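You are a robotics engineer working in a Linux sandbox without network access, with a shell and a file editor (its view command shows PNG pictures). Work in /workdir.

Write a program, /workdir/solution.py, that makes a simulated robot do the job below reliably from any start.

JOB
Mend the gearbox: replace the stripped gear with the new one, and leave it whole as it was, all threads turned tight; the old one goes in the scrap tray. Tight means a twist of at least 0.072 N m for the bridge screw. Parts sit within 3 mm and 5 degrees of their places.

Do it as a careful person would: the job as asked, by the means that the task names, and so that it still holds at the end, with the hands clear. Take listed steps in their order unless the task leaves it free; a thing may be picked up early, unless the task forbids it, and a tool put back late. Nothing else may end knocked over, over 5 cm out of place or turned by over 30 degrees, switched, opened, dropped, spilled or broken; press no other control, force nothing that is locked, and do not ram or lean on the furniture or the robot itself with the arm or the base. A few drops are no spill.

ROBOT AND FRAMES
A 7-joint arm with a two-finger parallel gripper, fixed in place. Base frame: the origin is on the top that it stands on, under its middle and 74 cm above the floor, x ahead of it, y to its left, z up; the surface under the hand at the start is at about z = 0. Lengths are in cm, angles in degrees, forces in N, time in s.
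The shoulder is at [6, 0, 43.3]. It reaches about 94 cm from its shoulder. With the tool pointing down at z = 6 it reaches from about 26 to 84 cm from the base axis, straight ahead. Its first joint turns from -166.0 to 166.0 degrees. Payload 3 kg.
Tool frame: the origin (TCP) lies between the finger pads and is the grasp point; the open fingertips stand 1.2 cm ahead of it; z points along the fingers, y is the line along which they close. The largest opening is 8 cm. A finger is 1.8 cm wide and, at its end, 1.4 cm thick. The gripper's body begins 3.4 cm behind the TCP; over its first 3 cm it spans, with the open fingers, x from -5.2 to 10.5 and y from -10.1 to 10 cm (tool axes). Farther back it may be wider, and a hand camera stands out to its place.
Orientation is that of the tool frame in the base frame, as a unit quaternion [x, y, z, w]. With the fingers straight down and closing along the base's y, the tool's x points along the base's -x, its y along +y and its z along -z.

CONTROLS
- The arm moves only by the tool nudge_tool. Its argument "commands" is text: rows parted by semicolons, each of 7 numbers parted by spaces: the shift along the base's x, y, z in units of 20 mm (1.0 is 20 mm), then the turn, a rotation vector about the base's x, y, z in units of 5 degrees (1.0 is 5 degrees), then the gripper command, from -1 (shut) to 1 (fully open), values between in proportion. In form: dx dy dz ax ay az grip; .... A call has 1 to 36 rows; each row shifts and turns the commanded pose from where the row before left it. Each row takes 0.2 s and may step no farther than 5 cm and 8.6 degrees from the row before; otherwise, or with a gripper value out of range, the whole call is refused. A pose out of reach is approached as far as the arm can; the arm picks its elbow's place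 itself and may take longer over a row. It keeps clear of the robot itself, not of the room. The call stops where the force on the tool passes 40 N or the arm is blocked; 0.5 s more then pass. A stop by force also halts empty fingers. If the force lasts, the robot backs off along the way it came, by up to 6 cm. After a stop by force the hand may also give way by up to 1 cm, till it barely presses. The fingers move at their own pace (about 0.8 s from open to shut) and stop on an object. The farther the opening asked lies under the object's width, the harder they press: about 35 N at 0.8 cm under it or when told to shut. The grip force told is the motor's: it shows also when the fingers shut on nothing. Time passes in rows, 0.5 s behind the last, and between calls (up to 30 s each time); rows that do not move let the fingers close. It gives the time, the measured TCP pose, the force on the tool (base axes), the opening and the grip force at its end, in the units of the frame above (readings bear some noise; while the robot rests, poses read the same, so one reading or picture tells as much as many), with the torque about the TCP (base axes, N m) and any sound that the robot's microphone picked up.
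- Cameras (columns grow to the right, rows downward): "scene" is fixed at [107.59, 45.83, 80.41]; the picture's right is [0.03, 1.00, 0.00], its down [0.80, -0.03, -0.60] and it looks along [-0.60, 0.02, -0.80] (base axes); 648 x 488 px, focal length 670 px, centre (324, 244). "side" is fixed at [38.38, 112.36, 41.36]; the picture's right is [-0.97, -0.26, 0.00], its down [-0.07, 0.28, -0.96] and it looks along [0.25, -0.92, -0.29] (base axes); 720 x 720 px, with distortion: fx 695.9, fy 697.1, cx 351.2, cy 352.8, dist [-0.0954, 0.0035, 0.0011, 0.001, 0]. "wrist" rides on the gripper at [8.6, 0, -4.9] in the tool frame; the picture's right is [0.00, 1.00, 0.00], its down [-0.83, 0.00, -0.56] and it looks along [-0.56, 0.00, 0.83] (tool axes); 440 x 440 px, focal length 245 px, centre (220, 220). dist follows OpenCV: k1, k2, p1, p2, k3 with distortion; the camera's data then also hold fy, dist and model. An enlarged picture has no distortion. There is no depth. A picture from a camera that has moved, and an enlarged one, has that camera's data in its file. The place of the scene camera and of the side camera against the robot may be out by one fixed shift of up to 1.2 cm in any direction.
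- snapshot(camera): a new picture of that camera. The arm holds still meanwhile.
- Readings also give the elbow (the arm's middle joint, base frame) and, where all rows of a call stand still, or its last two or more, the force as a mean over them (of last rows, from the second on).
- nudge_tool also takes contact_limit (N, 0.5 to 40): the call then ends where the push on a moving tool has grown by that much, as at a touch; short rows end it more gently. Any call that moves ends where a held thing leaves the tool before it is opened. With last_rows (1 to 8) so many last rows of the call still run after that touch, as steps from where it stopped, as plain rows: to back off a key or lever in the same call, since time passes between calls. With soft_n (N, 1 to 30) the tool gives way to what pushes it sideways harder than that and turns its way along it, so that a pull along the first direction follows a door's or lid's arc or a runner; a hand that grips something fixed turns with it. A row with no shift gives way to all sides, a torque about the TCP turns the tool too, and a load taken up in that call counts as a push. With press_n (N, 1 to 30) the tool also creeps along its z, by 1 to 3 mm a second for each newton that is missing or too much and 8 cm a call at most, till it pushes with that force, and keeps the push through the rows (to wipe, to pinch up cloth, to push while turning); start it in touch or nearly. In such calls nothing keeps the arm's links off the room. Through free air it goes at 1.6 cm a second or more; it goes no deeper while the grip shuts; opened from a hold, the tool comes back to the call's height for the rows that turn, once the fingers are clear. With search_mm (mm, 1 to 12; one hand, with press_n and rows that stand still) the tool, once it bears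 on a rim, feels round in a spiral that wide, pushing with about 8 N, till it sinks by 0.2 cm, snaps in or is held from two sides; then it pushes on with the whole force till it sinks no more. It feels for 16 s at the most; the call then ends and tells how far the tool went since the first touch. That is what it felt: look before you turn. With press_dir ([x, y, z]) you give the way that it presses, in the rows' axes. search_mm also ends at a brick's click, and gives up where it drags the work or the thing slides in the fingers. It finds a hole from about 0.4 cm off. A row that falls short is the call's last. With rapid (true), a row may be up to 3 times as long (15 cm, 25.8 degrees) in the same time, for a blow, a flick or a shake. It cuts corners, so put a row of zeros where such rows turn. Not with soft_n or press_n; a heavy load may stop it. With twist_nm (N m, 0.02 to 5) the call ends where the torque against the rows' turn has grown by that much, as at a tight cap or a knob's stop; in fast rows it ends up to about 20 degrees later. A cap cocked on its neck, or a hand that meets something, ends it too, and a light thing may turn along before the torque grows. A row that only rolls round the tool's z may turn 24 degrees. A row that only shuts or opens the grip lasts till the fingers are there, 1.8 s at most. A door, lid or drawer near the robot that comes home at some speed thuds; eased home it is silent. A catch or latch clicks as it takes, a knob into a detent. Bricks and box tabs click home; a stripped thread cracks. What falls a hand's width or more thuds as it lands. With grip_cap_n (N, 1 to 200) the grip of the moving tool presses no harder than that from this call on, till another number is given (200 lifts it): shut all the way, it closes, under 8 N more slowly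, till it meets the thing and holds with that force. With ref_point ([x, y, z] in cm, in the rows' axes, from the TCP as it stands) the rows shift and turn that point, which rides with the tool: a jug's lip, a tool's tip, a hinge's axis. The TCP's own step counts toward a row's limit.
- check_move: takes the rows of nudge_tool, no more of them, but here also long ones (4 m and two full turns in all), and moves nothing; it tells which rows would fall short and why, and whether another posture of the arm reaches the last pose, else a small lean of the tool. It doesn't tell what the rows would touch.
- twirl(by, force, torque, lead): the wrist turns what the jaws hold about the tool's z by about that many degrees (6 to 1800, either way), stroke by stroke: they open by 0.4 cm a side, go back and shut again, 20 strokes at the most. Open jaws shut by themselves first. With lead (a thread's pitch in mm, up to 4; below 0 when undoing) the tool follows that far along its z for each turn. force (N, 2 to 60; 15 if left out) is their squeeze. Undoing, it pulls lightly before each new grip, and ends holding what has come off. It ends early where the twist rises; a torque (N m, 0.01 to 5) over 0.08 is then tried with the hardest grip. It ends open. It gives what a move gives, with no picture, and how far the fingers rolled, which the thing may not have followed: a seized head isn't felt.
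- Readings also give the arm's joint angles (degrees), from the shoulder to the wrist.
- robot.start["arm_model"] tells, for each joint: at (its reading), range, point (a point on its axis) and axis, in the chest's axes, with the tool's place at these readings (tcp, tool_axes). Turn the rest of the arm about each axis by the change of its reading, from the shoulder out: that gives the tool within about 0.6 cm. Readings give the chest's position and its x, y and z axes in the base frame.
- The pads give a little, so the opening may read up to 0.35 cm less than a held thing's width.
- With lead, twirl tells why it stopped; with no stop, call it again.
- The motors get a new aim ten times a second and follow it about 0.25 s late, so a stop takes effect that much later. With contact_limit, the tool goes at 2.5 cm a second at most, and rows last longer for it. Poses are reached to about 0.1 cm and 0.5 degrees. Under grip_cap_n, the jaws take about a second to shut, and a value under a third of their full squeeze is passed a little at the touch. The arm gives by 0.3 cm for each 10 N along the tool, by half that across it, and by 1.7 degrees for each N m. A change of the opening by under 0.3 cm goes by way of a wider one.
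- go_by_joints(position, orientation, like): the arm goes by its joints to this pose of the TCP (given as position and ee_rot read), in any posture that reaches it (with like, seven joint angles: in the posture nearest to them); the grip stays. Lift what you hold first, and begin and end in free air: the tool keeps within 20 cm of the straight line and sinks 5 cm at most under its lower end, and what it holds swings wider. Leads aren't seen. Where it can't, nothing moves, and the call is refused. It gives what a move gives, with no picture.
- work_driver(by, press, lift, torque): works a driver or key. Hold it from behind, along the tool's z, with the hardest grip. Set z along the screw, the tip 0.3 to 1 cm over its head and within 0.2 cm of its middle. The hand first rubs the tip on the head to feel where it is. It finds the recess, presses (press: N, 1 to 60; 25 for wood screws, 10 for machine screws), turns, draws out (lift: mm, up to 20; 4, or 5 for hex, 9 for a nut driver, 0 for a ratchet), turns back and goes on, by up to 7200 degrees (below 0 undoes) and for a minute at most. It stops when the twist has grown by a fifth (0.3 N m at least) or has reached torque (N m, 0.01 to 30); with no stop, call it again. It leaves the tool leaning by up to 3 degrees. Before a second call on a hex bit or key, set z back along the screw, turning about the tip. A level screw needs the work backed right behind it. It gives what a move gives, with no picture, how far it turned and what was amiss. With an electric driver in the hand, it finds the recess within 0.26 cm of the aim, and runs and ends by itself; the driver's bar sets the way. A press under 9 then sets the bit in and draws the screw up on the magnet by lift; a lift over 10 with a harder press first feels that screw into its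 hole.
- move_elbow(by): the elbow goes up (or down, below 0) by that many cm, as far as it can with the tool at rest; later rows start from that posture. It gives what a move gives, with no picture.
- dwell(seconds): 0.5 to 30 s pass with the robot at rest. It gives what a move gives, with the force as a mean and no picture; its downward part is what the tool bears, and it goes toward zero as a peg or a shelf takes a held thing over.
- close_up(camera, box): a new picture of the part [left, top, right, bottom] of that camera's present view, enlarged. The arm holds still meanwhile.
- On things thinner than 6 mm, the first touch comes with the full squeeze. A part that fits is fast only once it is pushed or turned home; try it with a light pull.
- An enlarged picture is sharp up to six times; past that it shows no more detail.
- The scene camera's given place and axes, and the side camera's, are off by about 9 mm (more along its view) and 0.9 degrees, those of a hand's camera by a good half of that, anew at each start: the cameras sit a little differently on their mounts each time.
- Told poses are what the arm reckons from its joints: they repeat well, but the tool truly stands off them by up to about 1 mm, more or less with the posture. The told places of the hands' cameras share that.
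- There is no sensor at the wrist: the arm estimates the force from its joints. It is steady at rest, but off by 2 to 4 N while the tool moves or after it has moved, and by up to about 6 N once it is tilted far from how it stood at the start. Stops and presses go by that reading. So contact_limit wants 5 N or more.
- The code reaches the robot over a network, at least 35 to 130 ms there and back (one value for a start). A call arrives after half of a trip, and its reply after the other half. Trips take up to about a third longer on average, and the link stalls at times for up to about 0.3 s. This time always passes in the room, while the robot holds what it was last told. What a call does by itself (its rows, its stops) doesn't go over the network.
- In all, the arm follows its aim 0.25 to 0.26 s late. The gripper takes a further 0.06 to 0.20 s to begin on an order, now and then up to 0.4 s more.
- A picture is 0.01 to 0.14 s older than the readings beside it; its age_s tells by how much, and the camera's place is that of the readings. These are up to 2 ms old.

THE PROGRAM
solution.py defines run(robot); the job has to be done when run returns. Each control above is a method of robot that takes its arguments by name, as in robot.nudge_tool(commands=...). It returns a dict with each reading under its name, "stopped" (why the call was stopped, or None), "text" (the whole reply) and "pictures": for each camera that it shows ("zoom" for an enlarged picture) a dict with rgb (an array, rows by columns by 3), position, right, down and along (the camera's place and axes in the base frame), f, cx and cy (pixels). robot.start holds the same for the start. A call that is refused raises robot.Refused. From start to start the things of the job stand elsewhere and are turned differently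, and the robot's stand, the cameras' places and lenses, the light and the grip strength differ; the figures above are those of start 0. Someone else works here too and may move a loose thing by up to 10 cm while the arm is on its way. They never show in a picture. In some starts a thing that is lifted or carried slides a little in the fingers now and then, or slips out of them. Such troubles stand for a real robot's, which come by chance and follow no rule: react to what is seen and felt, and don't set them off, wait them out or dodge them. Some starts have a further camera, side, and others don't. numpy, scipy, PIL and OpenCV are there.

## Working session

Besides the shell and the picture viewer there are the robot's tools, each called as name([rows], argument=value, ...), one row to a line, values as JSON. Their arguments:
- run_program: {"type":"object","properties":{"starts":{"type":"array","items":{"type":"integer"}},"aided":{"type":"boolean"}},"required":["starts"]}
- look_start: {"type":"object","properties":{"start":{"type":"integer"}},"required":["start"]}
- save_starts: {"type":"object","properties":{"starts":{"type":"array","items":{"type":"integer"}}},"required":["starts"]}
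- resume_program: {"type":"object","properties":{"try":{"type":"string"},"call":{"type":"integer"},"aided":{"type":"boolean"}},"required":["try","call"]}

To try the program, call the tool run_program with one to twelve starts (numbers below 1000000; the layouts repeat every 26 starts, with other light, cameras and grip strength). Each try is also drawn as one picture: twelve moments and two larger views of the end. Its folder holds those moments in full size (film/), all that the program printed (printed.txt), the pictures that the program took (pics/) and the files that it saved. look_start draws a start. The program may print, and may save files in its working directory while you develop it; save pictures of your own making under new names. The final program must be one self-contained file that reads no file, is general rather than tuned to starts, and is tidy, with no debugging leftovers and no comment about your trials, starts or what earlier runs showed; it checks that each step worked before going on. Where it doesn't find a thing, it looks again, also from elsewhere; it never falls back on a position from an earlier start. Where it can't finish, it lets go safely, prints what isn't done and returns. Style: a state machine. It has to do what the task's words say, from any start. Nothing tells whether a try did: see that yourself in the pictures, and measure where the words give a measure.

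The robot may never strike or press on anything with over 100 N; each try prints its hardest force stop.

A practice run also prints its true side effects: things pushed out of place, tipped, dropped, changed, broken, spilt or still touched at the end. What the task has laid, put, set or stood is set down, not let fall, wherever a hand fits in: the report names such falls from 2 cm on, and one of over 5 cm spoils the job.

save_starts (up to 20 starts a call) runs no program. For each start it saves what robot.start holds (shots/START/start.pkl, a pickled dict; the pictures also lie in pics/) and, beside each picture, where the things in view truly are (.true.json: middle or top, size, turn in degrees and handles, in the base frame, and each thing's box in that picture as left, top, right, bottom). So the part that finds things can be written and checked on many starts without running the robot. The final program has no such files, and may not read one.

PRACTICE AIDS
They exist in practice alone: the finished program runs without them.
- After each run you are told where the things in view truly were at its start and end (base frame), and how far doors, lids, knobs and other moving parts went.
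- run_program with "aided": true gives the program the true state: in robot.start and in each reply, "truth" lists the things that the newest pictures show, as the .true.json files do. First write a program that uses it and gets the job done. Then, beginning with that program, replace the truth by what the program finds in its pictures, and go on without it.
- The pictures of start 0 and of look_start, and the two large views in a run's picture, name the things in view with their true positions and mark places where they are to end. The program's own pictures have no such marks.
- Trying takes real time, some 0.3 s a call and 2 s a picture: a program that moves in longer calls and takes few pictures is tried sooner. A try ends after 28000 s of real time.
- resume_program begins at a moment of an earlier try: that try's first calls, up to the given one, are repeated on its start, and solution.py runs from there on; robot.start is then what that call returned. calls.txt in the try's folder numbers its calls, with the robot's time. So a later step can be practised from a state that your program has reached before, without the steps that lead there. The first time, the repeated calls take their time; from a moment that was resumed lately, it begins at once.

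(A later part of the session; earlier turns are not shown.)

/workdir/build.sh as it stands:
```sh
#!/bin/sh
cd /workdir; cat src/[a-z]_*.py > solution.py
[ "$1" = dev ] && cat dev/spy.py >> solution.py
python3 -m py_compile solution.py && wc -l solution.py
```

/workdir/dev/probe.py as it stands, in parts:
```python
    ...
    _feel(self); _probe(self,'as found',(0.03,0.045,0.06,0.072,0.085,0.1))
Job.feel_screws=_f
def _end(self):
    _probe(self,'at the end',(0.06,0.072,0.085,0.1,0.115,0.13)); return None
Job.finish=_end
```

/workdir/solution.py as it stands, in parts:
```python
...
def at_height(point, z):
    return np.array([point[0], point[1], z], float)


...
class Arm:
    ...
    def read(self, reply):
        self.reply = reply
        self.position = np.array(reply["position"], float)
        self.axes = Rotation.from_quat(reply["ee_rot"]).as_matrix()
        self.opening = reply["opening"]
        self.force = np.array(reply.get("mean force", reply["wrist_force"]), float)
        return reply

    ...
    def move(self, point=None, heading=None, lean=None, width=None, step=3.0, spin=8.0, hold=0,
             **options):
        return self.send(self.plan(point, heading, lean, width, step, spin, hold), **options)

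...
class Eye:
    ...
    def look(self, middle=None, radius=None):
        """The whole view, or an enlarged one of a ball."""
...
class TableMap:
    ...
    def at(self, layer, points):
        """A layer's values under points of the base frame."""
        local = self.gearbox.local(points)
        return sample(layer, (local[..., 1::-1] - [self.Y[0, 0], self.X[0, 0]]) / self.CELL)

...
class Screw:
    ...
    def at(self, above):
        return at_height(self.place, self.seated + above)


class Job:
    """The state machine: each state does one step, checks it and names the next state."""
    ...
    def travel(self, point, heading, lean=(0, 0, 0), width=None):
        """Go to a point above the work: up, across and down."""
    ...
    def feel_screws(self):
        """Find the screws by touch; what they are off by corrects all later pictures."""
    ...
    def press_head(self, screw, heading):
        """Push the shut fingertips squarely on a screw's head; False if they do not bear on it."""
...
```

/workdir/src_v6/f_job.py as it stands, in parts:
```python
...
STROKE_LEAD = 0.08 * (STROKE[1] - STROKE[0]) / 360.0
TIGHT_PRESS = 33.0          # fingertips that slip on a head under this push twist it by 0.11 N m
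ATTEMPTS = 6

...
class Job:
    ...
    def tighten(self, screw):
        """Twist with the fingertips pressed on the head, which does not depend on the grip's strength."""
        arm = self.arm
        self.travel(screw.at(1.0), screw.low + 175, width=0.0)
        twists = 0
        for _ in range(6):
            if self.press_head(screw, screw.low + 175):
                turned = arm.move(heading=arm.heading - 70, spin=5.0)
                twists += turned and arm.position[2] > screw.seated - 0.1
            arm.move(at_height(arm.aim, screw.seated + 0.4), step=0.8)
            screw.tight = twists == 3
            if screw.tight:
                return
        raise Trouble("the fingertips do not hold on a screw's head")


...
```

run_program(starts=[0,3,264,265,266,267], aided=true)

```text
start 0: the program ran to its end; ended at 917 s after 376 calls; force stops 0; side effects: none; picture: runs/079_start0/film.png
truly, at the start (base frame, cm): steel pinion middle [60.0, 44.7, 5.8], turned 135.0 degrees; new gear middle [73.4, 45.5, 1.6], turned 70.0 degrees; brass gear middle [54.6, 50.1, 6.3], turned 135.0 degrees; bridge plate middle [57.3, 47.4, 7.7], turned 135.0 degrees; bridge screw middle [62.9, 41.8, 7.6], turned 135.0 degrees; bridge screw middle [51.7, 53.0, 7.6], turned 135.0 degrees; stripped gear middle [57.1, 47.2, 5.8], turned 135.0 degrees; scrap top [63.3, 29.6, 0.4], turned 76.0 degrees; leaflet middle [36.4, 15.6, 13.3], turned 150.0 degrees; scrap tray middle [63.3, 29.6, 1.4], turned 76.0 degrees; label roll middle [63.6, -14.1, 13.5], turned 135.0 degrees
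truly, at the end (base frame, cm): steel pinion middle [60.0, 44.7, 5.8], turned 135.0 degrees; new gear middle [57.3, 47.4, 5.8], turned -45.0 degrees; brass gear middle [54.6, 50.1, 6.3], turned 135.0 degrees; bridge plate middle [57.3, 47.4, 7.7], turned 135.0 degrees; bridge screw middle [62.9, 41.8, 7.6], turned -163.0 degrees; bridge screw middle [51.7, 53.0, 7.6], turned -168.0 degrees; stripped gear middle [63.4, 29.2, 2.0], turned 137.0 degrees; scrap top [63.3, 29.6, 0.4], turned 76.0 degrees; cross screwdriver middle [43.1, 57.0, 1.5], turned -112.0 degrees; scrap tray middle [63.3, 29.6, 1.4], turned 76.0 degrees; leaflet middle [36.4, 15.6, 13.3], turned 150.0 degrees
as found screw 0 grip 34.5 0.03:held hand0.5 [135]>[136] | 0.045:FREE hand7.0 [136]>[144]
as found screw 1 grip 35.0 0.03:held hand0.6 [135]>[136] | 0.045:FREE hand7.0 [135]>[142]
in [-167]
in [-168]
at the end screw 0 grip 35.6 0.06:held hand0.2 [-172]>[-172] | 0.072:held hand0.4 [-171]>[-171] | 0.085:held hand0.9 [-171]>[-171] | 0.1:held hand3.1 [-171]>[-169] | 0.115:held hand1.1 [-169]>[-168] | 0.13:held hand5.1 [-168]>[-163]
at the end screw 1 grip 34.6 0.06:held hand0.3 [-172]>[-172] | 0.072:held hand0.6 [-172]>[-171] | 0.085:held hand0.8 [-171]>[-171] | 0.1:held hand4.6 [-171]>[-170] | 0.115:FREE hand7.0 [-170]>[-168]
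t 916.5 calls 376

start 3: the program ran to its end; ended at 857 s after 327 calls; force stops 0; side effects: none; picture: runs/079_start3/film.png
truly, at the start (base frame, cm): steel pinion middle [45.8, 37.6, 5.8], turned 135.0 degrees; new gear middle [66.1, 35.8, 1.6], turned -7.0 degrees; brass gear middle [40.4, 43.0, 6.3], turned 135.0 degrees; bridge plate middle [43.1, 40.3, 7.7], turned 135.0 degrees; bridge screw middle [48.7, 34.7, 7.6], turned 135.0 degrees; bridge screw middle [37.5, 45.9, 7.6], turned 135.0 degrees; stripped gear middle [43.0, 40.1, 5.8], turned 135.0 degrees; scrap top [56.1, 20.4, 0.4], turned -3.0 degrees; leaflet middle [24.6, 20.1, 13.3], turned 134.0 degrees; scrap tray middle [56.1, 20.4, 1.4], turned -3.0 degrees; cross screwdriver middle [31.3, 51.3, 1.5], turned -135.0 degrees
truly, at the end (base frame, cm): steel pinion middle [45.8, 37.6, 5.8], turned 135.0 degrees; new gear middle [43.1, 40.3, 5.8], turned -73.0 degrees; brass gear middle [40.4, 43.0, 6.3], turned 135.0 degrees; bridge plate middle [43.1, 40.4, 7.7], turned 135.0 degrees; bridge screw middle [48.7, 34.7, 7.6], turned -174.0 degrees; bridge screw middle [37.5, 45.9, 7.6], turned 111.0 degrees; stripped gear middle [56.3, 20.0, 2.0], turned 136.0 degrees; scrap top [56.1, 20.4, 0.4], turned -3.0 degrees; cross screwdriver middle [31.3, 51.3, 1.5], turned -135.0 degrees; leaflet middle [24.6, 20.1, 13.3], turned 134.0 degrees; scrap tray middle [56.1, 20.4, 1.4], turned -3.0 degrees
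as found screw 0 grip 19.5 0.03:FREE hand7.1 [135]>[142]
as found screw 1 grip 19.9 0.03:FREE hand7.0 [135]>[136]
in [-162]
in [119]
at the end screw 0 grip 19.8 0.06:FREE hand7.0 [-175]>[-174]
at the end screw 1 grip 19.5 0.06:FREE hand7.3 [110]>[111]
t 857.0 calls 327

start 264: the program ran to its end; ended at 940 s after 369 calls; force stops 1, the hardest at 40 N; side effects: none; picture: runs/079_start264/film.png
truly, at the start (base frame, cm): steel pinion middle [52.9, 37.6, 5.8], turned 135.0 degrees; new gear middle [79.3, 38.5, 1.6], turned 25.0 degrees; brass gear middle [47.5, 43.0, 6.3], turned 135.0 degrees; bridge plate middle [50.2, 40.3, 7.7], turned 135.0 degrees; bridge screw middle [55.8, 34.7, 7.6], turned 135.0 degrees; bridge screw middle [44.6, 45.9, 7.6], turned 135.0 degrees; stripped gear middle [50.0, 40.1, 5.8], turned 135.0 degrees; scrap top [72.5, 26.2, 0.4], turned -50.0 degrees; label roll middle [56.6, -21.2, 13.5], turned 135.0 degrees; label printer power switch middle [38.8, -32.9, 16.9], turned to 0.0 degrees (shut 0.0, open 90.0); label printer print key middle [41.2, -36.4, 16.7], slid to -0.0 (shut 0.0, open 0.2); leaflet middle [27.7, 24.2, 13.3], turned 139.0 degrees
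truly, at the end (base frame, cm): steel pinion middle [52.9, 37.6, 5.8], turned 132.0 degrees; new gear middle [50.2, 40.3, 5.8], turned -43.0 degrees; brass gear middle [47.5, 43.0, 6.3], turned 135.0 degrees; bridge plate middle [50.2, 40.3, 7.7], turned 135.0 degrees; bridge screw middle [55.8, 34.7, 7.6], turned 116.0 degrees; bridge screw middle [44.6, 45.9, 7.6], turned 110.0 degrees; stripped gear middle [72.8, 26.3, 2.0], turned -9.0 degrees; scrap top [72.5, 26.2, 0.4], turned -50.0 degrees; cross screwdriver middle [32.5, 57.9, 1.5], turned -127.0 degrees; leaflet middle [27.7, 24.2, 13.3], turned 139.0 degrees; scrap tray middle [72.5, 26.2, 1.4], turned -50.0 degrees
truly, parts that move: label printer power switch turns from 0 (shut) to 90 (open) degrees: 0 at the start, 0 to 0 on the way, 0 at the end; label printer print key slides from 0 (shut) to 2 (open) mm: -0 at the start, -0 to -0 on the way, -0 at the end
as found screw 0 grip 30.1 0.03:held hand-0.1 [136]>[136] | 0.045:held hand0.6 [137]>[137] | 0.06:FREE hand6.9 [137]>[144]
as found screw 1 grip 30.2 0.03:FREE hand6.8 [135]>[139]
in [120]
in [111]
at the end screw 0 grip 29.7 0.06:held hand3.0 [115]>[115] | 0.072:held hand2.0 [115]>[115] | 0.085:held hand6.6 [115]>[116] | 0.1:FREE hand6.7 [116]>[116]
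at the end screw 1 grip 30.2 0.06:held hand1.9 [107]>[107] | 0.072:held hand5.9 [107]>[108] | 0.085:held hand0.5 [108]>[108] | 0.1:held hand0.3 [108]>[109] | 0.115:held hand3.5 [109]>[109] | 0.13:held hand4.0 [109]>[110]
t 939.9 calls 369

start 265: the program ran to its end; ended at 915 s after 371 calls; force stops 1, the hardest at 40 N; side effects: none; picture: runs/079_start265/film.png
truly, at the start (base frame, cm): steel pinion middle [45.8, 51.8, 5.8], turned 135.0 degrees; new gear middle [43.8, 65.3, 1.6], turned 6.0 degrees; brass gear middle [40.4, 57.1, 6.3], turned 135.0 degrees; bridge plate middle [43.1, 54.4, 7.7], turned 135.0 degrees; bridge screw middle [48.7, 48.9, 7.6], turned 135.0 degrees; bridge screw middle [37.5, 60.0, 7.6], turned 135.0 degrees; stripped gear middle [43.0, 54.3, 5.8], turned 135.0 degrees; scrap top [71.1, 46.8, 0.4], turned 23.0 degrees; leaflet middle [18.0, 31.9, 13.3], turned 123.0 degrees; scrap tray middle [71.1, 46.8, 1.4], turned 23.0 degrees
truly, at the end (base frame, cm): steel pinion middle [45.8, 51.8, 5.8], turned 129.0 degrees; new gear middle [43.1, 54.4, 5.8], turned -69.0 degrees; brass gear middle [40.5, 57.2, 6.3], turned -132.0 degrees; bridge plate middle [43.2, 54.5, 7.7], turned 135.0 degrees; bridge screw middle [48.7, 48.9, 7.6], turned -159.0 degrees; bridge screw middle [37.5, 60.0, 7.6], turned 146.0 degrees; stripped gear middle [70.2, 45.7, 2.0], turned -164.0 degrees; scrap top [71.1, 46.8, 0.4], turned 23.0 degrees; cross screwdriver middle [29.6, 75.0, 1.5], turned -148.0 degrees; leaflet middle [18.0, 31.9, 13.3], turned 123.0 degrees; scrap tray middle [71.1, 46.8, 1.4], turned 23.0 degrees
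as found screw 0 grip 26.8 0.03:held hand0.3 [135]>[135] | 0.045:held hand4.3 [135]>[139] | 0.06:held hand1.9 [139]>[140] | 0.072:FREE hand6.8 [140]>[147]
as found screw 1 grip 27.3 0.03:held hand0.3 [135]>[135] | 0.045:held hand0.3 [135]>[135] | 0.06:FREE hand7.1 [135]>[140]
in [-155]
in [151]
at the end screw 0 grip 27.2 0.06:held hand1.7 [-162]>[-162] | 0.072:held hand3.6 [-162]>[-161] | 0.085:held hand1.8 [-161]>[-160] | 0.1:FREE hand6.8 [-160]>[-159]
at the end screw 1 grip 26.7 0.06:held hand1.1 [146]>[146] | 0.072:held hand3.1 [146]>[146] | 0.085:held hand0.6 [146]>[146] | 0.1:FREE hand7.0 [146]>[146]
t 915.1 calls 371

start 266: the program ran to its end; ended at 943 s after 377 calls; force stops 0; side effects: none; picture: runs/079_start266/film.png
truly, at the start (base frame, cm): steel pinion middle [52.9, 37.6, 5.8], turned 135.0 degrees; new gear middle [70.8, 39.0, 1.6], turned 15.0 degrees; brass gear middle [47.5, 43.0, 6.3], turned 135.0 degrees; bridge plate middle [50.2, 40.3, 7.7], turned 135.0 degrees; bridge screw middle [55.8, 34.7, 7.6], turned 135.0 degrees; bridge screw middle [44.6, 45.9, 7.6], turned 135.0 degrees; stripped gear middle [50.0, 40.1, 5.8], turned 135.0 degrees; scrap top [65.1, 25.2, 0.4], turned 130.0 degrees; label roll middle [56.6, -21.2, 13.5], turned 135.0 degrees
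truly, at the end (base frame, cm): steel pinion middle [52.9, 37.6, 5.8], turned 135.0 degrees; new gear middle [50.2, 40.3, 5.8], turned -73.0 degrees; brass gear middle [47.5, 43.0, 6.3], turned 135.0 degrees; bridge plate middle [50.2, 40.3, 7.7], turned 135.0 degrees; bridge screw middle [55.8, 34.7, 7.6], turned -174.0 degrees; bridge screw middle [44.6, 45.9, 7.6], turned 122.0 degrees; stripped gear middle [65.4, 24.9, 2.0], turned 133.0 degrees; scrap top [65.1, 25.2, 0.4], turned 130.0 degrees; cross screwdriver middle [36.6, 52.7, 1.5], turned -125.0 degrees; leaflet middle [24.9, 23.2, 13.3], turned 124.0 degrees; scrap tray middle [65.1, 25.2, 1.4], turned 130.0 degrees
as found screw 0 grip 28.9 0.03:held hand1.8 [135]>[138] | 0.045:held hand0.5 [138]>[139] | 0.06:held hand0.6 [139]>[139] | 0.072:FREE hand7.2 [140]>[147]
as found screw 1 grip 28.9 0.03:held hand2.6 [135]>[135] | 0.045:held hand0.5 [135]>[135] | 0.06:held hand2.0 [135]>[136] | 0.072:held hand2.3 [136]>[138] | 0.085:FREE hand6.7 [138]>[144]
in [-168]
in [124]
at the end screw 0 grip 29.2 0.06:held hand0.5 [-178]>[-177] | 0.072:held hand1.0 [-177]>[-177] | 0.085:held hand2.1 [-177]>[-176] | 0.1:FREE hand7.0 [-176]>[-174]
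at the end screw 1 grip 28.8 0.06:held hand1.2 [119]>[119] | 0.072:held hand0.3 [120]>[120] | 0.085:held hand0.6 [120]>[120] | 0.1:held hand5.0 [120]>[121] | 0.115:held hand1.4 [121]>[122] | 0.13:held hand1.4 [122]>[122]
t 943.4 calls 377

start 267: the program ran to its end; ended at 895 s after 356 calls; force stops 0; side effects: none; picture: runs/079_start267/film.png
truly, at the start (base frame, cm): steel pinion middle [60.0, 44.7, 5.8], turned 135.0 degrees; new gear middle [67.2, 49.1, 1.6], turned -72.0 degrees; brass gear middle [54.6, 50.1, 6.3], turned 135.0 degrees; bridge plate middle [57.3, 47.4, 7.7], turned 135.0 degrees; bridge screw middle [62.9, 41.8, 7.6], turned 135.0 degrees; bridge screw middle [51.7, 53.0, 7.6], turned 135.0 degrees; stripped gear middle [57.1, 47.2, 5.8], turned 135.0 degrees; scrap top [78.6, 37.2, 0.4], turned 135.0 degrees; leaflet middle [37.4, 26.6, 13.3], turned 137.0 degrees; cross screwdriver middle [38.4, 60.2, 1.5], turned -112.0 degrees
truly, at the end (base frame, cm): steel pinion middle [60.0, 44.7, 5.8], turned 135.0 degrees; new gear middle [57.3, 47.4, 5.8], turned -170.0 degrees; brass gear middle [54.6, 50.1, 6.3], turned -140.0 degrees; bridge plate middle [57.3, 47.4, 7.7], turned 135.0 degrees; bridge screw middle [62.9, 41.8, 7.6], turned -161.0 degrees; bridge screw middle [51.7, 53.0, 7.6], turned -169.0 degrees; stripped gear middle [77.5, 36.1, 2.0], turned -153.0 degrees; scrap top [78.6, 37.2, 0.4], turned 135.0 degrees; cross screwdriver middle [38.4, 60.2, 1.5], turned -112.0 degrees; leaflet middle [37.4, 26.6, 13.3], turned 137.0 degrees; scrap tray middle [78.6, 37.2, 1.4], turned 135.0 degrees
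as found screw 0 grip 35.0 0.03:FREE hand7.0 [135]>[142]
as found screw 1 grip 34.9 0.03:FREE hand7.1 [135]>[141]
in [-168]
in [-168]
at the end screw 0 grip 34.7 0.06:held hand2.8 [-173]>[-172] | 0.072:held hand3.1 [-171]>[-171] | 0.085:held hand4.1 [-170]>[-169] | 0.1:held hand1.4 [-169]>[-167] | 0.115:FREE hand6.8 [-167]>[-161]
at the end screw 1 grip 35.1 0.06:held hand0.8 [-172]>[-172] | 0.072:held hand5.2 [-171]>[-171] | 0.085:FREE hand7.0 [-171]>[-169]
t 894.7 calls 356
```

```bash
cd /workdir && ./build.sh > /dev/null; python - <<'E'
import re,glob
for d in sorted(glob.glob('runs/079_*'))+sorted(glob.glob('runs/076_*'))[2:6]:
    print('==',d)
    for k in '01':
        seq=[]
        for l in open(d+'/log.txt'):
            m=re.search(r'\|screw%s \[([^\]]*)\] y(-?\d+)'%k,l)
            if m:
                who=l.split()[1].split('/')[-1]
                tag={'unscrew':'u','screw_in':'i','_weak':'i','tighten':'T','pinch':'p','_probe':'P'}.get(who,'.')
                z=m.group(1).split(',')[2].strip()
                if tag!='.' or not seq or seq[-1][0]!='.' : seq.append(f'{tag}{m.group(2)}' + (f'({z})' if tag in 'ui' else ''))
                else: seq[-1]=f'.{m.group(2)}'
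        print(k,' '.join(seq))
E
```

```text
== runs/079_start0
0 P136 P144 u65(7.7) u-18(7.8) u-99(7.8) u180(7.9) p179 u100(7.9) p101 u21(8.0) p22 u-63(8.1) u-143(8.1) u-144(8.5) u-143(8.2) .-144 i-62(8.0) i19(8.0) p18 i101(7.9) i-176(7.9) p-175 i-94(7.8) i-13(7.7) i69(7.7) i-167(7.6) p-166 i-167(7.6) T-169 T-170 T-172 p-171 P-169 P-168 P-163
1 .135 P136 p135 P142 u62(7.7) u-17(7.8) p-18 u-98(7.8) p-99 u180(7.9) p-180 u99(7.9) u19(8.0) u-60(8.1) u-142(8.1) u-142(8.5) u-142(8.3) .-143 p-144 i-63(8.0) p-62 i20(8.0) p19 i102(7.9) p101 i-178(7.9) p-179 i-98(7.8) i-18(7.7) i63(7.7) i-163(7.6) i-168(7.6) T-169 T-170 T-172 P-171 P-170 P-168
== runs/079_start264
0 P136 P137 P144 p145 u66(7.7) p64 u-19(7.8) p-18 u-99(7.8) u-178(7.9) p-177 u104(7.9) u22(8.0) p23 u-60(8.1) p-61 u-142(8.1) p-139 u142(8.1) u142(8.5) u142(8.2) .141 i-133(8.0) i-46(8.0) i38(7.9) p39 i120(7.9) p119 i-162(7.8) p-161 i-77(7.7) i8(7.7) p9 i128(7.6) i120(7.6) .121 T119 T117 T115 P116
1 .135 P139 .138 p139 u58(7.7) p57 u-22(7.8) u-101(7.8) u177(7.9) u98(7.9) p99 u20(8.0) p21 u-60(8.1) u-141(8.1) p-132 u149(8.1) u148(8.6) u148(8.3) .136 p134 i-148(8.0) i-66(8.0) p-67 i15(7.9) i95(7.9) i175(7.8) i-105(7.7) i-26(7.7) i113(7.6) i111(7.6) T110 T108 T107 P108 P109 P110
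== runs/079_start265
0 P139 P140 P147 u67(7.7) u-11(7.8) p-12 u-95(7.8) u-176(7.9) u106(7.9) u26(8.0) p27 u-55(8.1) u-137(8.2) u-138(8.5) u-138(8.3) .-138 p-139 i-59(8.0) p-58 i26(8.0) p27 i108(7.9) i-172(7.9) p-171 i-91(7.8) p-90 i-9(7.7) i71(7.7) i-154(7.6) i-155(7.6) T-158 T-160 T-162 P-161 P-160 P-159
1 .135 P140 u60(7.7) u-21(7.8) p-20 u-100(7.8) u-180(7.9) p179 u96(7.9) u17(8.0) u-66(8.1) u-146(8.1) p-143 u137(8.1) u137(8.6) u137(8.3) .170 p171 i-105(8.0) i-21(8.0) i61(7.9) i138(7.9) p137 i-142(7.8) p-141 i-60(7.7) i24(7.7) p25 i156(7.6) i151(7.6) T149 T147 .148 T146
== runs/079_start266
0 P138 P139 P140 P147 u66(7.7) u-22(7.8) u-110(7.8) p-111 u168(7.9) u85(7.9) u6(8.0) p7 u-73(8.1) u-155(8.1) u-155(8.4) u-155(8.2) .-154 i-72(8.0) p-73 i12(8.0) i100(7.9) i-169(7.9) i-81(7.8) i4(7.7) i93(7.7) p92 i-162(7.6) i-168(7.6) T-173 T-176 T-178 P-177 P-176 P-174
1 .135 P136 P138 P144 u64(7.7) u-14(7.8) u-96(7.8) u-177(7.9) u101(7.9) p100 u18(8.0) p19 u-60(8.1) p-61 u-142(8.1) p-147 u134(8.1) u134(8.4) u133(8.2) .145 i-133(8.0) i-56(8.0) i27(7.9) i110(7.9) p111 i-165(7.8) i-82(7.7) i-3(7.7) i125(7.6) i124(7.6) T122 T121 T119 P120 P121 P122
== runs/079_start267
0 P142 p143 u64(7.7) u-17(7.8) u-97(7.8) u-178(7.9) p-179 u103(7.9) p102 u22(8.0) u-62(8.1) u-143(8.1) u-143(8.5) u-143(8.2) .-143 p-144 i-61(8.0) p-62 i19(8.0) i99(7.9) p98 i-179(7.9) i-99(7.8) i-18(7.7) i62(7.7) i-167(7.6) i-168(7.6) T-170 T-171 T-173 P-172 P-171 p-170 P-169 P-167 P-161
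1 .135 P141 u62(7.7) u-18(7.8) u-99(7.8) u-178(7.9) u101(7.9) u21(8.0) p22 u-58(8.1) u-141(8.1) u-141(8.3) u-141(8.1) .-141 p-142 i-61(8.0) i22(8.0) p21 i102(7.9) i-177(7.9) i-97(7.8) i-18(7.7) i63(7.7) p62 i-166(7.6) i-168(7.6) T-169 T-171 T-172 p-171 P-169
== runs/079_start3
0 P142 u61(7.7) u-20(7.8) p-19 u-99(7.8) p-100 u180(7.9) u98(7.9) p99 u19(8.0) p20 u-63(8.1) p-65 u-148(8.1) u-148(8.4) u-148(8.2) .-150 i-68(8.0) i17(8.0) p18 i105(7.9) p106 i-167(7.9) i-81(7.8) i10(7.7) p11 i99(7.7) i-157(7.6) i-162(7.6) T-172 .-171 T-173 T-175 P-174
1 .135 P136 u55(7.7) p56 u-25(7.8) p-26 u-105(7.8) p-106 u173(7.9) u90(7.9) u10(8.0) u-73(8.1) u-154(8.1) p-153 u127(8.2) u127(8.5) u127(8.3) .134 i-145(8.0) i-62(8.0) i20(7.9) p21 i101(7.9) i-177(7.8) p-178 i-99(7.7) i-15(7.7) i121(7.6) i119(7.6) .120 T114 T112 T110 P111
== runs/076_start254
0 u55(7.7) u-33(7.8) u-119(7.8) p-120 u160(7.9) u77(7.9) u-3(8.0) u-83(8.1) p-84 u-166(8.1) u113(8.1) u113(8.4) u113(8.2) .114 i-169(8.0) i-87(8.0) i-4(7.9) i78(7.9) i158(7.8) i-122(7.7) i-43(7.7) i93(7.6) i92(7.6) T90 T88 T87
1 .135 u55(7.7) u-23(7.8) u-106(7.8) p-105 u174(7.9) p175 u91(7.9) p92 u11(8.0) p12 u-68(8.1) u-151(8.1) u-151(8.5) u-151(8.2) .-152 i-71(8.0) i12(8.0) i96(7.9) i175(7.9) i-104(7.8) i-24(7.7) i55(7.7) i-170(7.6) i-171(7.6) T-173 T-175 T-176
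== runs/076_start255
0 u56(7.7) p55 u-27(7.8) u-107(7.8) p-106 u173(7.9) u95(7.9) u13(8.0) u-72(8.1) p-73 u-154(8.2) u-154(8.5) u-154(8.3) .-151 i-70(8.0) i9(8.0) i91(7.9) p92 i175(7.9) p176 i-105(7.8) i-25(7.7) p-26 i53(7.7) i179(7.6) i177(7.6) T176 T175 T174
1 .135 u56(7.7) u-24(7.8) u-104(7.8) p-105 u175(7.9) u93(7.9) u14(8.0) u-64(8.1) u-148(8.1) u-148(8.4) u-148(8.2) .-149 p-150 i-69(8.0) i12(8.0) i94(7.9) i175(7.9) p174 i-105(7.8) p-106 i-26(7.7) i54(7.7) i-177(7.6) i-179(7.6) T180 T-180 T179 T178
== runs/076_start256
0 u54(7.7) u-27(7.8) u-106(7.8) u173(7.9) u93(7.9) p94 u14(8.0) u-71(8.1) u-153(8.1) p-155 u127(8.2) u126(8.4) u126(8.3) .128 i-152(8.0) i-70(8.0) i10(7.9) i93(7.9) i174(7.8) i-105(7.7) p-106 i-27(7.7) p-28 i105(7.6) i103(7.6) T101 .102 T100 T99
1 .135 u55(7.7) u-22(7.8) u-103(7.8) u176(7.9) u93(7.9) u13(8.0) u-66(8.1) u-148(8.1) u-148(8.4) u-148(8.2) .-149 i-68(8.0) i14(8.0) i96(7.9) i176(7.9) p175 i-104(7.8) i-24(7.7) i56(7.7) p57 i-167(7.6) i-169(7.6) T-171 .-170 T-172 T-174
== runs/076_start257
0 u56(7.7) u-26(7.8) u-106(7.8) p-107 u173(7.9) u94(7.9) u12(8.0) u-71(8.1) u-151(8.1) p-158 u122(8.2) u122(8.5) u122(8.2) .132 i-146(8.0) p-145 i-64(8.0) i17(7.9) i97(7.9) p96 i177(7.8) p176 i-103(7.7) i-23(7.7) i108(7.6) i104(7.6) T102 T101 T100
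1 .135 u55(7.7) u-22(7.8) p-23 u-104(7.8) u174(7.9) u92(7.9) p91 u13(8.0) u-67(8.1) p-68 u-150(8.1) u-150(8.4) u-150(8.2) .-152 i-71(8.0) i10(8.0) i92(7.9) i172(7.9) i-107(7.8) i-28(7.7) i52(7.7) i-177(7.6) p-176 i-178(7.6) T-179 T179 T178
```

```bash
cd /workdir && cat > dev/creep.py <<'E'

def _yaw(self, screw):
    return [round(t['yaw']) for t in self.arm.reply.get('truth', []) if t['name']=='bridge screw' and np.linalg.norm((t['centre']-screw.place)[:2])<1]
def _exp(self):
    self.feel_screws(); arm=self.arm
    x=round(self.gearbox.origin[0])
    plans={57:[(70,2.0),(144,4.0)],43:[(36,1.0),(250,7.0)],50:[(144,2.0),(70,5.0)]}[min((57,43,50),key=lambda v:abs(v-x))]
    for screw,(by,spin) in zip(self.screws,plans):
        start=screw.low+max(175,by+10)
        self.travel(screw.at(1.0), start, width=0.0)
        self.eye.look()
        out=[]
        for _ in range(7):
            if self.press_head(screw, start):
                p0=arm.position
                ok=arm.move(heading=arm.heading-by, spin=spin)
                out.append(f"{135-_yaw(self,screw)[0]}{'' if ok else '!'}(d{np.linalg.norm((arm.position-screw.place)[:2]):.2f} F{arm.force[2]:.0f})")
            else: out.append('nopress')
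            arm.move(at_height(arm.aim, screw.seated + 0.4), step=0.8)
        print(by,spin,' '.join(out))
    return None
Job.loosen_screws=_exp
E
./build.sh dev && cat dev/creep.py >> solution.py
```

```text
1519 solution.py
```

run_program(starts=[0,3,266,265,267,264], aided=true)

```text
start 0: the program ran to its end; ended at 390 s after 193 calls; force stops 3, the hardest at 43 N; side effects: none; picture: runs/080_start0/film.png
truly, at the start (base frame, cm): steel pinion middle [60.0, 44.7, 5.8], turned 135.0 degrees; new gear middle [73.4, 45.5, 1.6], turned 70.0 degrees; brass gear middle [54.6, 50.1, 6.3], turned 135.0 degrees; bridge plate middle [57.3, 47.4, 7.7], turned 135.0 degrees; bridge screw middle [62.9, 41.8, 7.6], turned 135.0 degrees; bridge screw middle [51.7, 53.0, 7.6], turned 135.0 degrees; stripped gear middle [57.1, 47.2, 5.8], turned 135.0 degrees; scrap top [63.3, 29.6, 0.4], turned 76.0 degrees; leaflet middle [36.4, 15.6, 13.3], turned 150.0 degrees; scrap tray middle [63.3, 29.6, 1.4], turned 76.0 degrees; label roll middle [63.6, -14.1, 13.5], turned 135.0 degrees
truly, at the end (base frame, cm): steel pinion middle [60.0, 44.7, 5.8], turned 135.0 degrees; new gear middle [73.4, 45.5, 1.6], turned 70.0 degrees; brass gear middle [54.6, 50.1, 6.3], turned 135.0 degrees; bridge plate middle [57.3, 47.4, 7.7], turned 135.0 degrees; bridge screw middle [62.9, 41.8, 7.6], turned 100.0 degrees; bridge screw middle [51.7, 53.0, 7.6], turned 97.0 degrees; stripped gear middle [57.1, 47.2, 5.8], turned 135.0 degrees; scrap top [63.3, 29.6, 0.4], turned 76.0 degrees; cross screwdriver middle [43.1, 57.0, 1.5], turned -112.0 degrees; scrap tray middle [63.3, 29.6, 1.4], turned 76.0 degrees; leaflet middle [36.4, 15.6, 13.3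], turned 150.0 degrees
70 2.0 19(d0.21 F33) 23(d0.23 F34) 26(d0.26 F33) 29(d0.24 F30) 31(d0.28 F34) 33(d0.25 F32) 35(d0.30 F35)
144 4.0 22!(d0.45 F4) 26(d0.35 F36) 29!(d0.27 F0) 32(d0.30 F36) 34(d0.29 F38) 36(d0.32 F35) 38!(d0.41 F4)
t 389.7 calls 193

start 3: the program ran to its end; ended at 393 s after 187 calls; force stops 4, the hardest at 41 N; side effects: none; picture: runs/080_start3/film.png
truly, at the start (base frame, cm): steel pinion middle [45.8, 37.6, 5.8], turned 135.0 degrees; new gear middle [66.1, 35.8, 1.6], turned -7.0 degrees; brass gear middle [40.4, 43.0, 6.3], turned 135.0 degrees; bridge plate middle [43.1, 40.3, 7.7], turned 135.0 degrees; bridge screw middle [48.7, 34.7, 7.6], turned 135.0 degrees; bridge screw middle [37.5, 45.9, 7.6], turned 135.0 degrees; stripped gear middle [43.0, 40.1, 5.8], turned 135.0 degrees; scrap top [56.1, 20.4, 0.4], turned -3.0 degrees; leaflet middle [24.6, 20.1, 13.3], turned 134.0 degrees; scrap tray middle [56.1, 20.4, 1.4], turned -3.0 degrees; cross screwdriver middle [31.3, 51.3, 1.5], turned -135.0 degrees
truly, at the end (base frame, cm): steel pinion middle [45.8, 37.6, 5.8], turned 135.0 degrees; new gear middle [66.1, 35.8, 1.6], turned -7.0 degrees; brass gear middle [40.4, 43.0, 6.3], turned 135.0 degrees; bridge plate middle [43.1, 40.3, 7.7], turned 135.0 degrees; bridge screw middle [48.7, 34.7, 7.6], turned 103.0 degrees; bridge screw middle [37.5, 45.9, 7.6], turned 98.0 degrees; stripped gear middle [43.0, 40.1, 5.8], turned 135.0 degrees; scrap top [56.1, 20.4, 0.4], turned -3.0 degrees; cross screwdriver middle [31.3, 51.3, 1.5], turned -135.0 degrees; leaflet middle [24.6, 20.1, 13.3], turned 134.0 degrees; scrap tray middle [56.1, 20.4, 1.4], turned -3.0 degrees
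36 1.0 17(d0.22 F34) 21(d0.23 F30) 24(d0.17 F32) 27(d0.20 F32) 29(d0.23 F33) 31(d0.19 F32) 32(d0.22 F31)
250 7.0 23!(d0.28 F3) 26!(d0.26 F16) 28!(d0.22 F1) 31(d0.16 F38) 33(d0.23 F37) 35(d0.17 F37) 37!(d0.22 F1)
t 393.2 calls 187

start 266: the program ran to its end; ended at 399 s after 187 calls; force stops 2, the hardest at 40 N; side effects: none; picture: runs/080_start266/film.png
truly, at the start (base frame, cm): steel pinion middle [52.9, 37.6, 5.8], turned 135.0 degrees; new gear middle [70.8, 39.0, 1.6], turned 15.0 degrees; brass gear middle [47.5, 43.0, 6.3], turned 135.0 degrees; bridge plate middle [50.2, 40.3, 7.7], turned 135.0 degrees; bridge screw middle [55.8, 34.7, 7.6], turned 135.0 degrees; bridge screw middle [44.6, 45.9, 7.6], turned 135.0 degrees; stripped gear middle [50.0, 40.1, 5.8], turned 135.0 degrees; scrap top [65.1, 25.2, 0.4], turned 130.0 degrees; label roll middle [56.6, -21.2, 13.5], turned 135.0 degrees
truly, at the end (base frame, cm): steel pinion middle [52.9, 37.6, 5.8], turned 135.0 degrees; new gear middle [70.8, 39.0, 1.6], turned 15.0 degrees; brass gear middle [47.5, 43.0, 6.3], turned 135.0 degrees; bridge plate middle [50.2, 40.3, 7.7], turned 135.0 degrees; bridge screw middle [55.8, 34.7, 7.6], turned 94.0 degrees; bridge screw middle [44.6, 45.9, 7.6], turned 107.0 degrees; stripped gear middle [50.0, 40.1, 5.8], turned 135.0 degrees; scrap top [65.1, 25.2, 0.4], turned 130.0 degrees; cross screwdriver middle [36.6, 52.7, 1.5], turned -125.0 degrees; leaflet middle [24.9, 23.2, 13.3], turned 124.0 degrees; scrap tray middle [65.1, 25.2, 1.4], turned 130.0 degrees
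144 2.0 22(d0.27 F36) 28!(d0.32 F5) 32(d0.21 F36) 35(d0.30 F35) 38!(d0.29 F8) 40(d0.33 F36) 42(d0.29 F36)
70 5.0 19(d0.27 F36) 21(d0.31 F36) 22(d0.26 F37) 24(d0.24 F35) 25(d0.26 F34) 27(d0.29 F34) 28(d0.27 F33)
t 398.8 calls 187

start 265: the program ran to its end; ended at 389 s after 184 calls; force stops 1, the hardest at 42 N; side effects: none; picture: runs/080_start265/film.png
truly, at the start (base frame, cm): steel pinion middle [45.8, 51.8, 5.8], turned 135.0 degrees; new gear middle [43.8, 65.3, 1.6], turned 6.0 degrees; brass gear middle [40.4, 57.1, 6.3], turned 135.0 degrees; bridge plate middle [43.1, 54.4, 7.7], turned 135.0 degrees; bridge screw middle [48.7, 48.9, 7.6], turned 135.0 degrees; bridge screw middle [37.5, 60.0, 7.6], turned 135.0 degrees; stripped gear middle [43.0, 54.3, 5.8], turned 135.0 degrees; scrap top [71.1, 46.8, 0.4], turned 23.0 degrees; leaflet middle [18.0, 31.9, 13.3], turned 123.0 degrees; scrap tray middle [71.1, 46.8, 1.4], turned 23.0 degrees
truly, at the end (base frame, cm): steel pinion middle [45.8, 51.8, 5.8], turned 135.0 degrees; new gear middle [43.8, 65.3, 1.6], turned 6.0 degrees; brass gear middle [40.4, 57.1, 6.3], turned 135.0 degrees; bridge plate middle [43.1, 54.4, 7.7], turned 135.0 degrees; bridge screw middle [48.7, 48.9, 7.6], turned 104.0 degrees; bridge screw middle [37.5, 60.0, 7.6], turned 97.0 degrees; stripped gear middle [43.0, 54.3, 5.8], turned 135.0 degrees; scrap top [71.1, 46.8, 0.4], turned 23.0 degrees; cross screwdriver middle [29.6, 75.0, 1.5], turned -148.0 degrees; leaflet middle [18.0, 31.9, 13.3], turned 123.0 degrees; scrap tray middle [71.1, 46.8, 1.4], turned 23.0 degrees
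36 1.0 16(d0.12 F33) 21(d0.24 F31) 24(d0.22 F31) 26(d0.21 F30) 28(d0.17 F32) 30(d0.17 F31) 31(d0.19 F32)
250 7.0 23(d0.26 F38) 27(d0.26 F38) 30(d0.24 F36) 32(d0.27 F35) 35(d0.25 F36) 37!(d0.17 F4) 38(d0.25 F34)
t 389.4 calls 184

start 267: the program ran to its end; ended at 391 s after 193 calls; force stops 5, the hardest at 42 N; side effects: none; picture: runs/080_start267/film.png
truly, at the start (base frame, cm): steel pinion middle [60.0, 44.7, 5.8], turned 135.0 degrees; new gear middle [67.2, 49.1, 1.6], turned -72.0 degrees; brass gear middle [54.6, 50.1, 6.3], turned 135.0 degrees; bridge plate middle [57.3, 47.4, 7.7], turned 135.0 degrees; bridge screw middle [62.9, 41.8, 7.6], turned 135.0 degrees; bridge screw middle [51.7, 53.0, 7.6], turned 135.0 degrees; stripped gear middle [57.1, 47.2, 5.8], turned 135.0 degrees; scrap top [78.6, 37.2, 0.4], turned 135.0 degrees; leaflet middle [37.4, 26.6, 13.3], turned 137.0 degrees; cross screwdriver middle [38.4, 60.2, 1.5], turned -112.0 degrees
truly, at the end (base frame, cm): steel pinion middle [60.0, 44.7, 5.8], turned 135.0 degrees; new gear middle [67.2, 49.1, 1.6], turned -72.0 degrees; brass gear middle [54.6, 50.1, 6.3], turned 135.0 degrees; bridge plate middle [57.3, 47.4, 7.7], turned 135.0 degrees; bridge screw middle [62.9, 41.8, 7.6], turned 99.0 degrees; bridge screw middle [51.7, 53.0, 7.6], turned 98.0 degrees; stripped gear middle [57.1, 47.2, 5.8], turned 135.0 degrees; scrap top [78.6, 37.2, 0.4], turned 135.0 degrees; cross screwdriver middle [38.4, 60.2, 1.5], turned -112.0 degrees; leaflet middle [37.4, 26.6, 13.3], turned 137.0 degrees; scrap tray middle [78.6, 37.2, 1.4], turned 135.0 degrees
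70 2.0 20(d0.24 F35) 24(d0.29 F33) 27(d0.24 F33) 29(d0.21 F34) 32(d0.18 F35) 34(d0.23 F33) 36(d0.26 F37)
144 4.0 21!(d0.37 F5) 25!(d0.33 F6) 28!(d0.50 F5) 31!(d0.38 F6) 33!(d0.45 F5) 35(d0.44 F36) 37(d0.36 F37)
t 391.4 calls 193

start 264: the program ran to its end; ended at 407 s after 185 calls; force stops 2, the hardest at 40 N; side effects: none; picture: runs/080_start264/film.png
truly, at the start (base frame, cm): steel pinion middle [52.9, 37.6, 5.8], turned 135.0 degrees; new gear middle [79.3, 38.5, 1.6], turned 25.0 degrees; brass gear middle [47.5, 43.0, 6.3], turned 135.0 degrees; bridge plate middle [50.2, 40.3, 7.7], turned 135.0 degrees; bridge screw middle [55.8, 34.7, 7.6], turned 135.0 degrees; bridge screw middle [44.6, 45.9, 7.6], turned 135.0 degrees; stripped gear middle [50.0, 40.1, 5.8], turned 135.0 degrees; scrap top [72.5, 26.2, 0.4], turned -50.0 degrees; label roll middle [56.6, -21.2, 13.5], turned 135.0 degrees; label printer power switch middle [38.8, -32.9, 16.9], turned to 0.0 degrees (shut 0.0, open 90.0); label printer print key middle [41.2, -36.4, 16.7], slid to -0.0 (shut 0.0, open 0.2); leaflet middle [27.7, 24.2, 13.3], turned 139.0 degrees
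truly, at the end (base frame, cm): steel pinion middle [52.9, 37.6, 5.8], turned 135.0 degrees; new gear middle [79.3, 38.5, 1.6], turned 25.0 degrees; brass gear middle [47.5, 43.0, 6.3], turned 135.0 degrees; bridge plate middle [50.2, 40.3, 7.7], turned 135.0 degrees; bridge screw middle [55.8, 34.7, 7.6], turned 91.0 degrees; bridge screw middle [44.6, 45.9, 7.6], turned 107.0 degrees; stripped gear middle [50.0, 40.1, 5.8], turned 135.0 degrees; scrap top [72.5, 26.2, 0.4], turned -50.0 degrees; cross screwdriver middle [32.5, 57.9, 1.5], turned -127.0 degrees; leaflet middle [27.7, 24.2, 13.3], turned 139.0 degrees; scrap tray middle [72.5, 26.2, 1.4], turned -50.0 degrees
truly, parts that move: label printer power switch turns from 0 (shut) to 90 (open) degrees: 0 at the start, 0 to 0 on the way, 0 at the end; label printer print key slides from 0 (shut) to 2 (open) mm: -0 at the start, -0 to -0 on the way, -0 at the end
144 2.0 23!(d0.17 F5) 29!(d0.18 F4) 33(d0.14 F34) 37(d0.15 F35) 39(d0.18 F34) 42(d0.12 F36) 44(d0.25 F37)
70 5.0 18(d0.24 F35) 20(d0.28 F33) 22(d0.21 F36) 24(d0.26 F35) 26(d0.25 F34) 27(d0.23 F34) 28(d0.22 F36)
t 406.5 calls 185
```

```bash
cd /workdir && python - <<'E'
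s=open('src/f_job.py').read()
def sub(a,b):
    global s
    assert s.count(a)==1,a
    s=s.replace(a,b)
sub("TIGHT_PRESS = 33.0          # fingertips that slip on a head under this push twist it by 0.11 N m\n",
    "TIGHT_PRESS = 33.0          # fingertips that slip on a head under this push twist it by about 0.1 N m\nTWISTS = 6                  # each slow twist draws the screw a little tighter\n")
sub("        for _ in range(6):\n            if self.press_head","        for _ in range(2 * TWISTS):\n            if self.press_head")
sub("arm.move(heading=arm.heading - 70, spin=5.0)","arm.move(heading=arm.heading - 71, spin=1.0)")
sub("screw.tight = twists == 3","screw.tight = twists == TWISTS")
open('src/f_job.py','w').write(s)
p=open('dev/probe.py').read()
p=p.replace("Job.feel_screws=_f\n","").replace("(0.06,0.072,0.085,0.1,0.115,0.13)","(0.072,0.085,0.1,0.115,0.13)")
open('dev/probe.py','w').write(p)
E
./build.sh dev && cat dev/probe.py >> solution.py
```

```text
1520 solution.py
```

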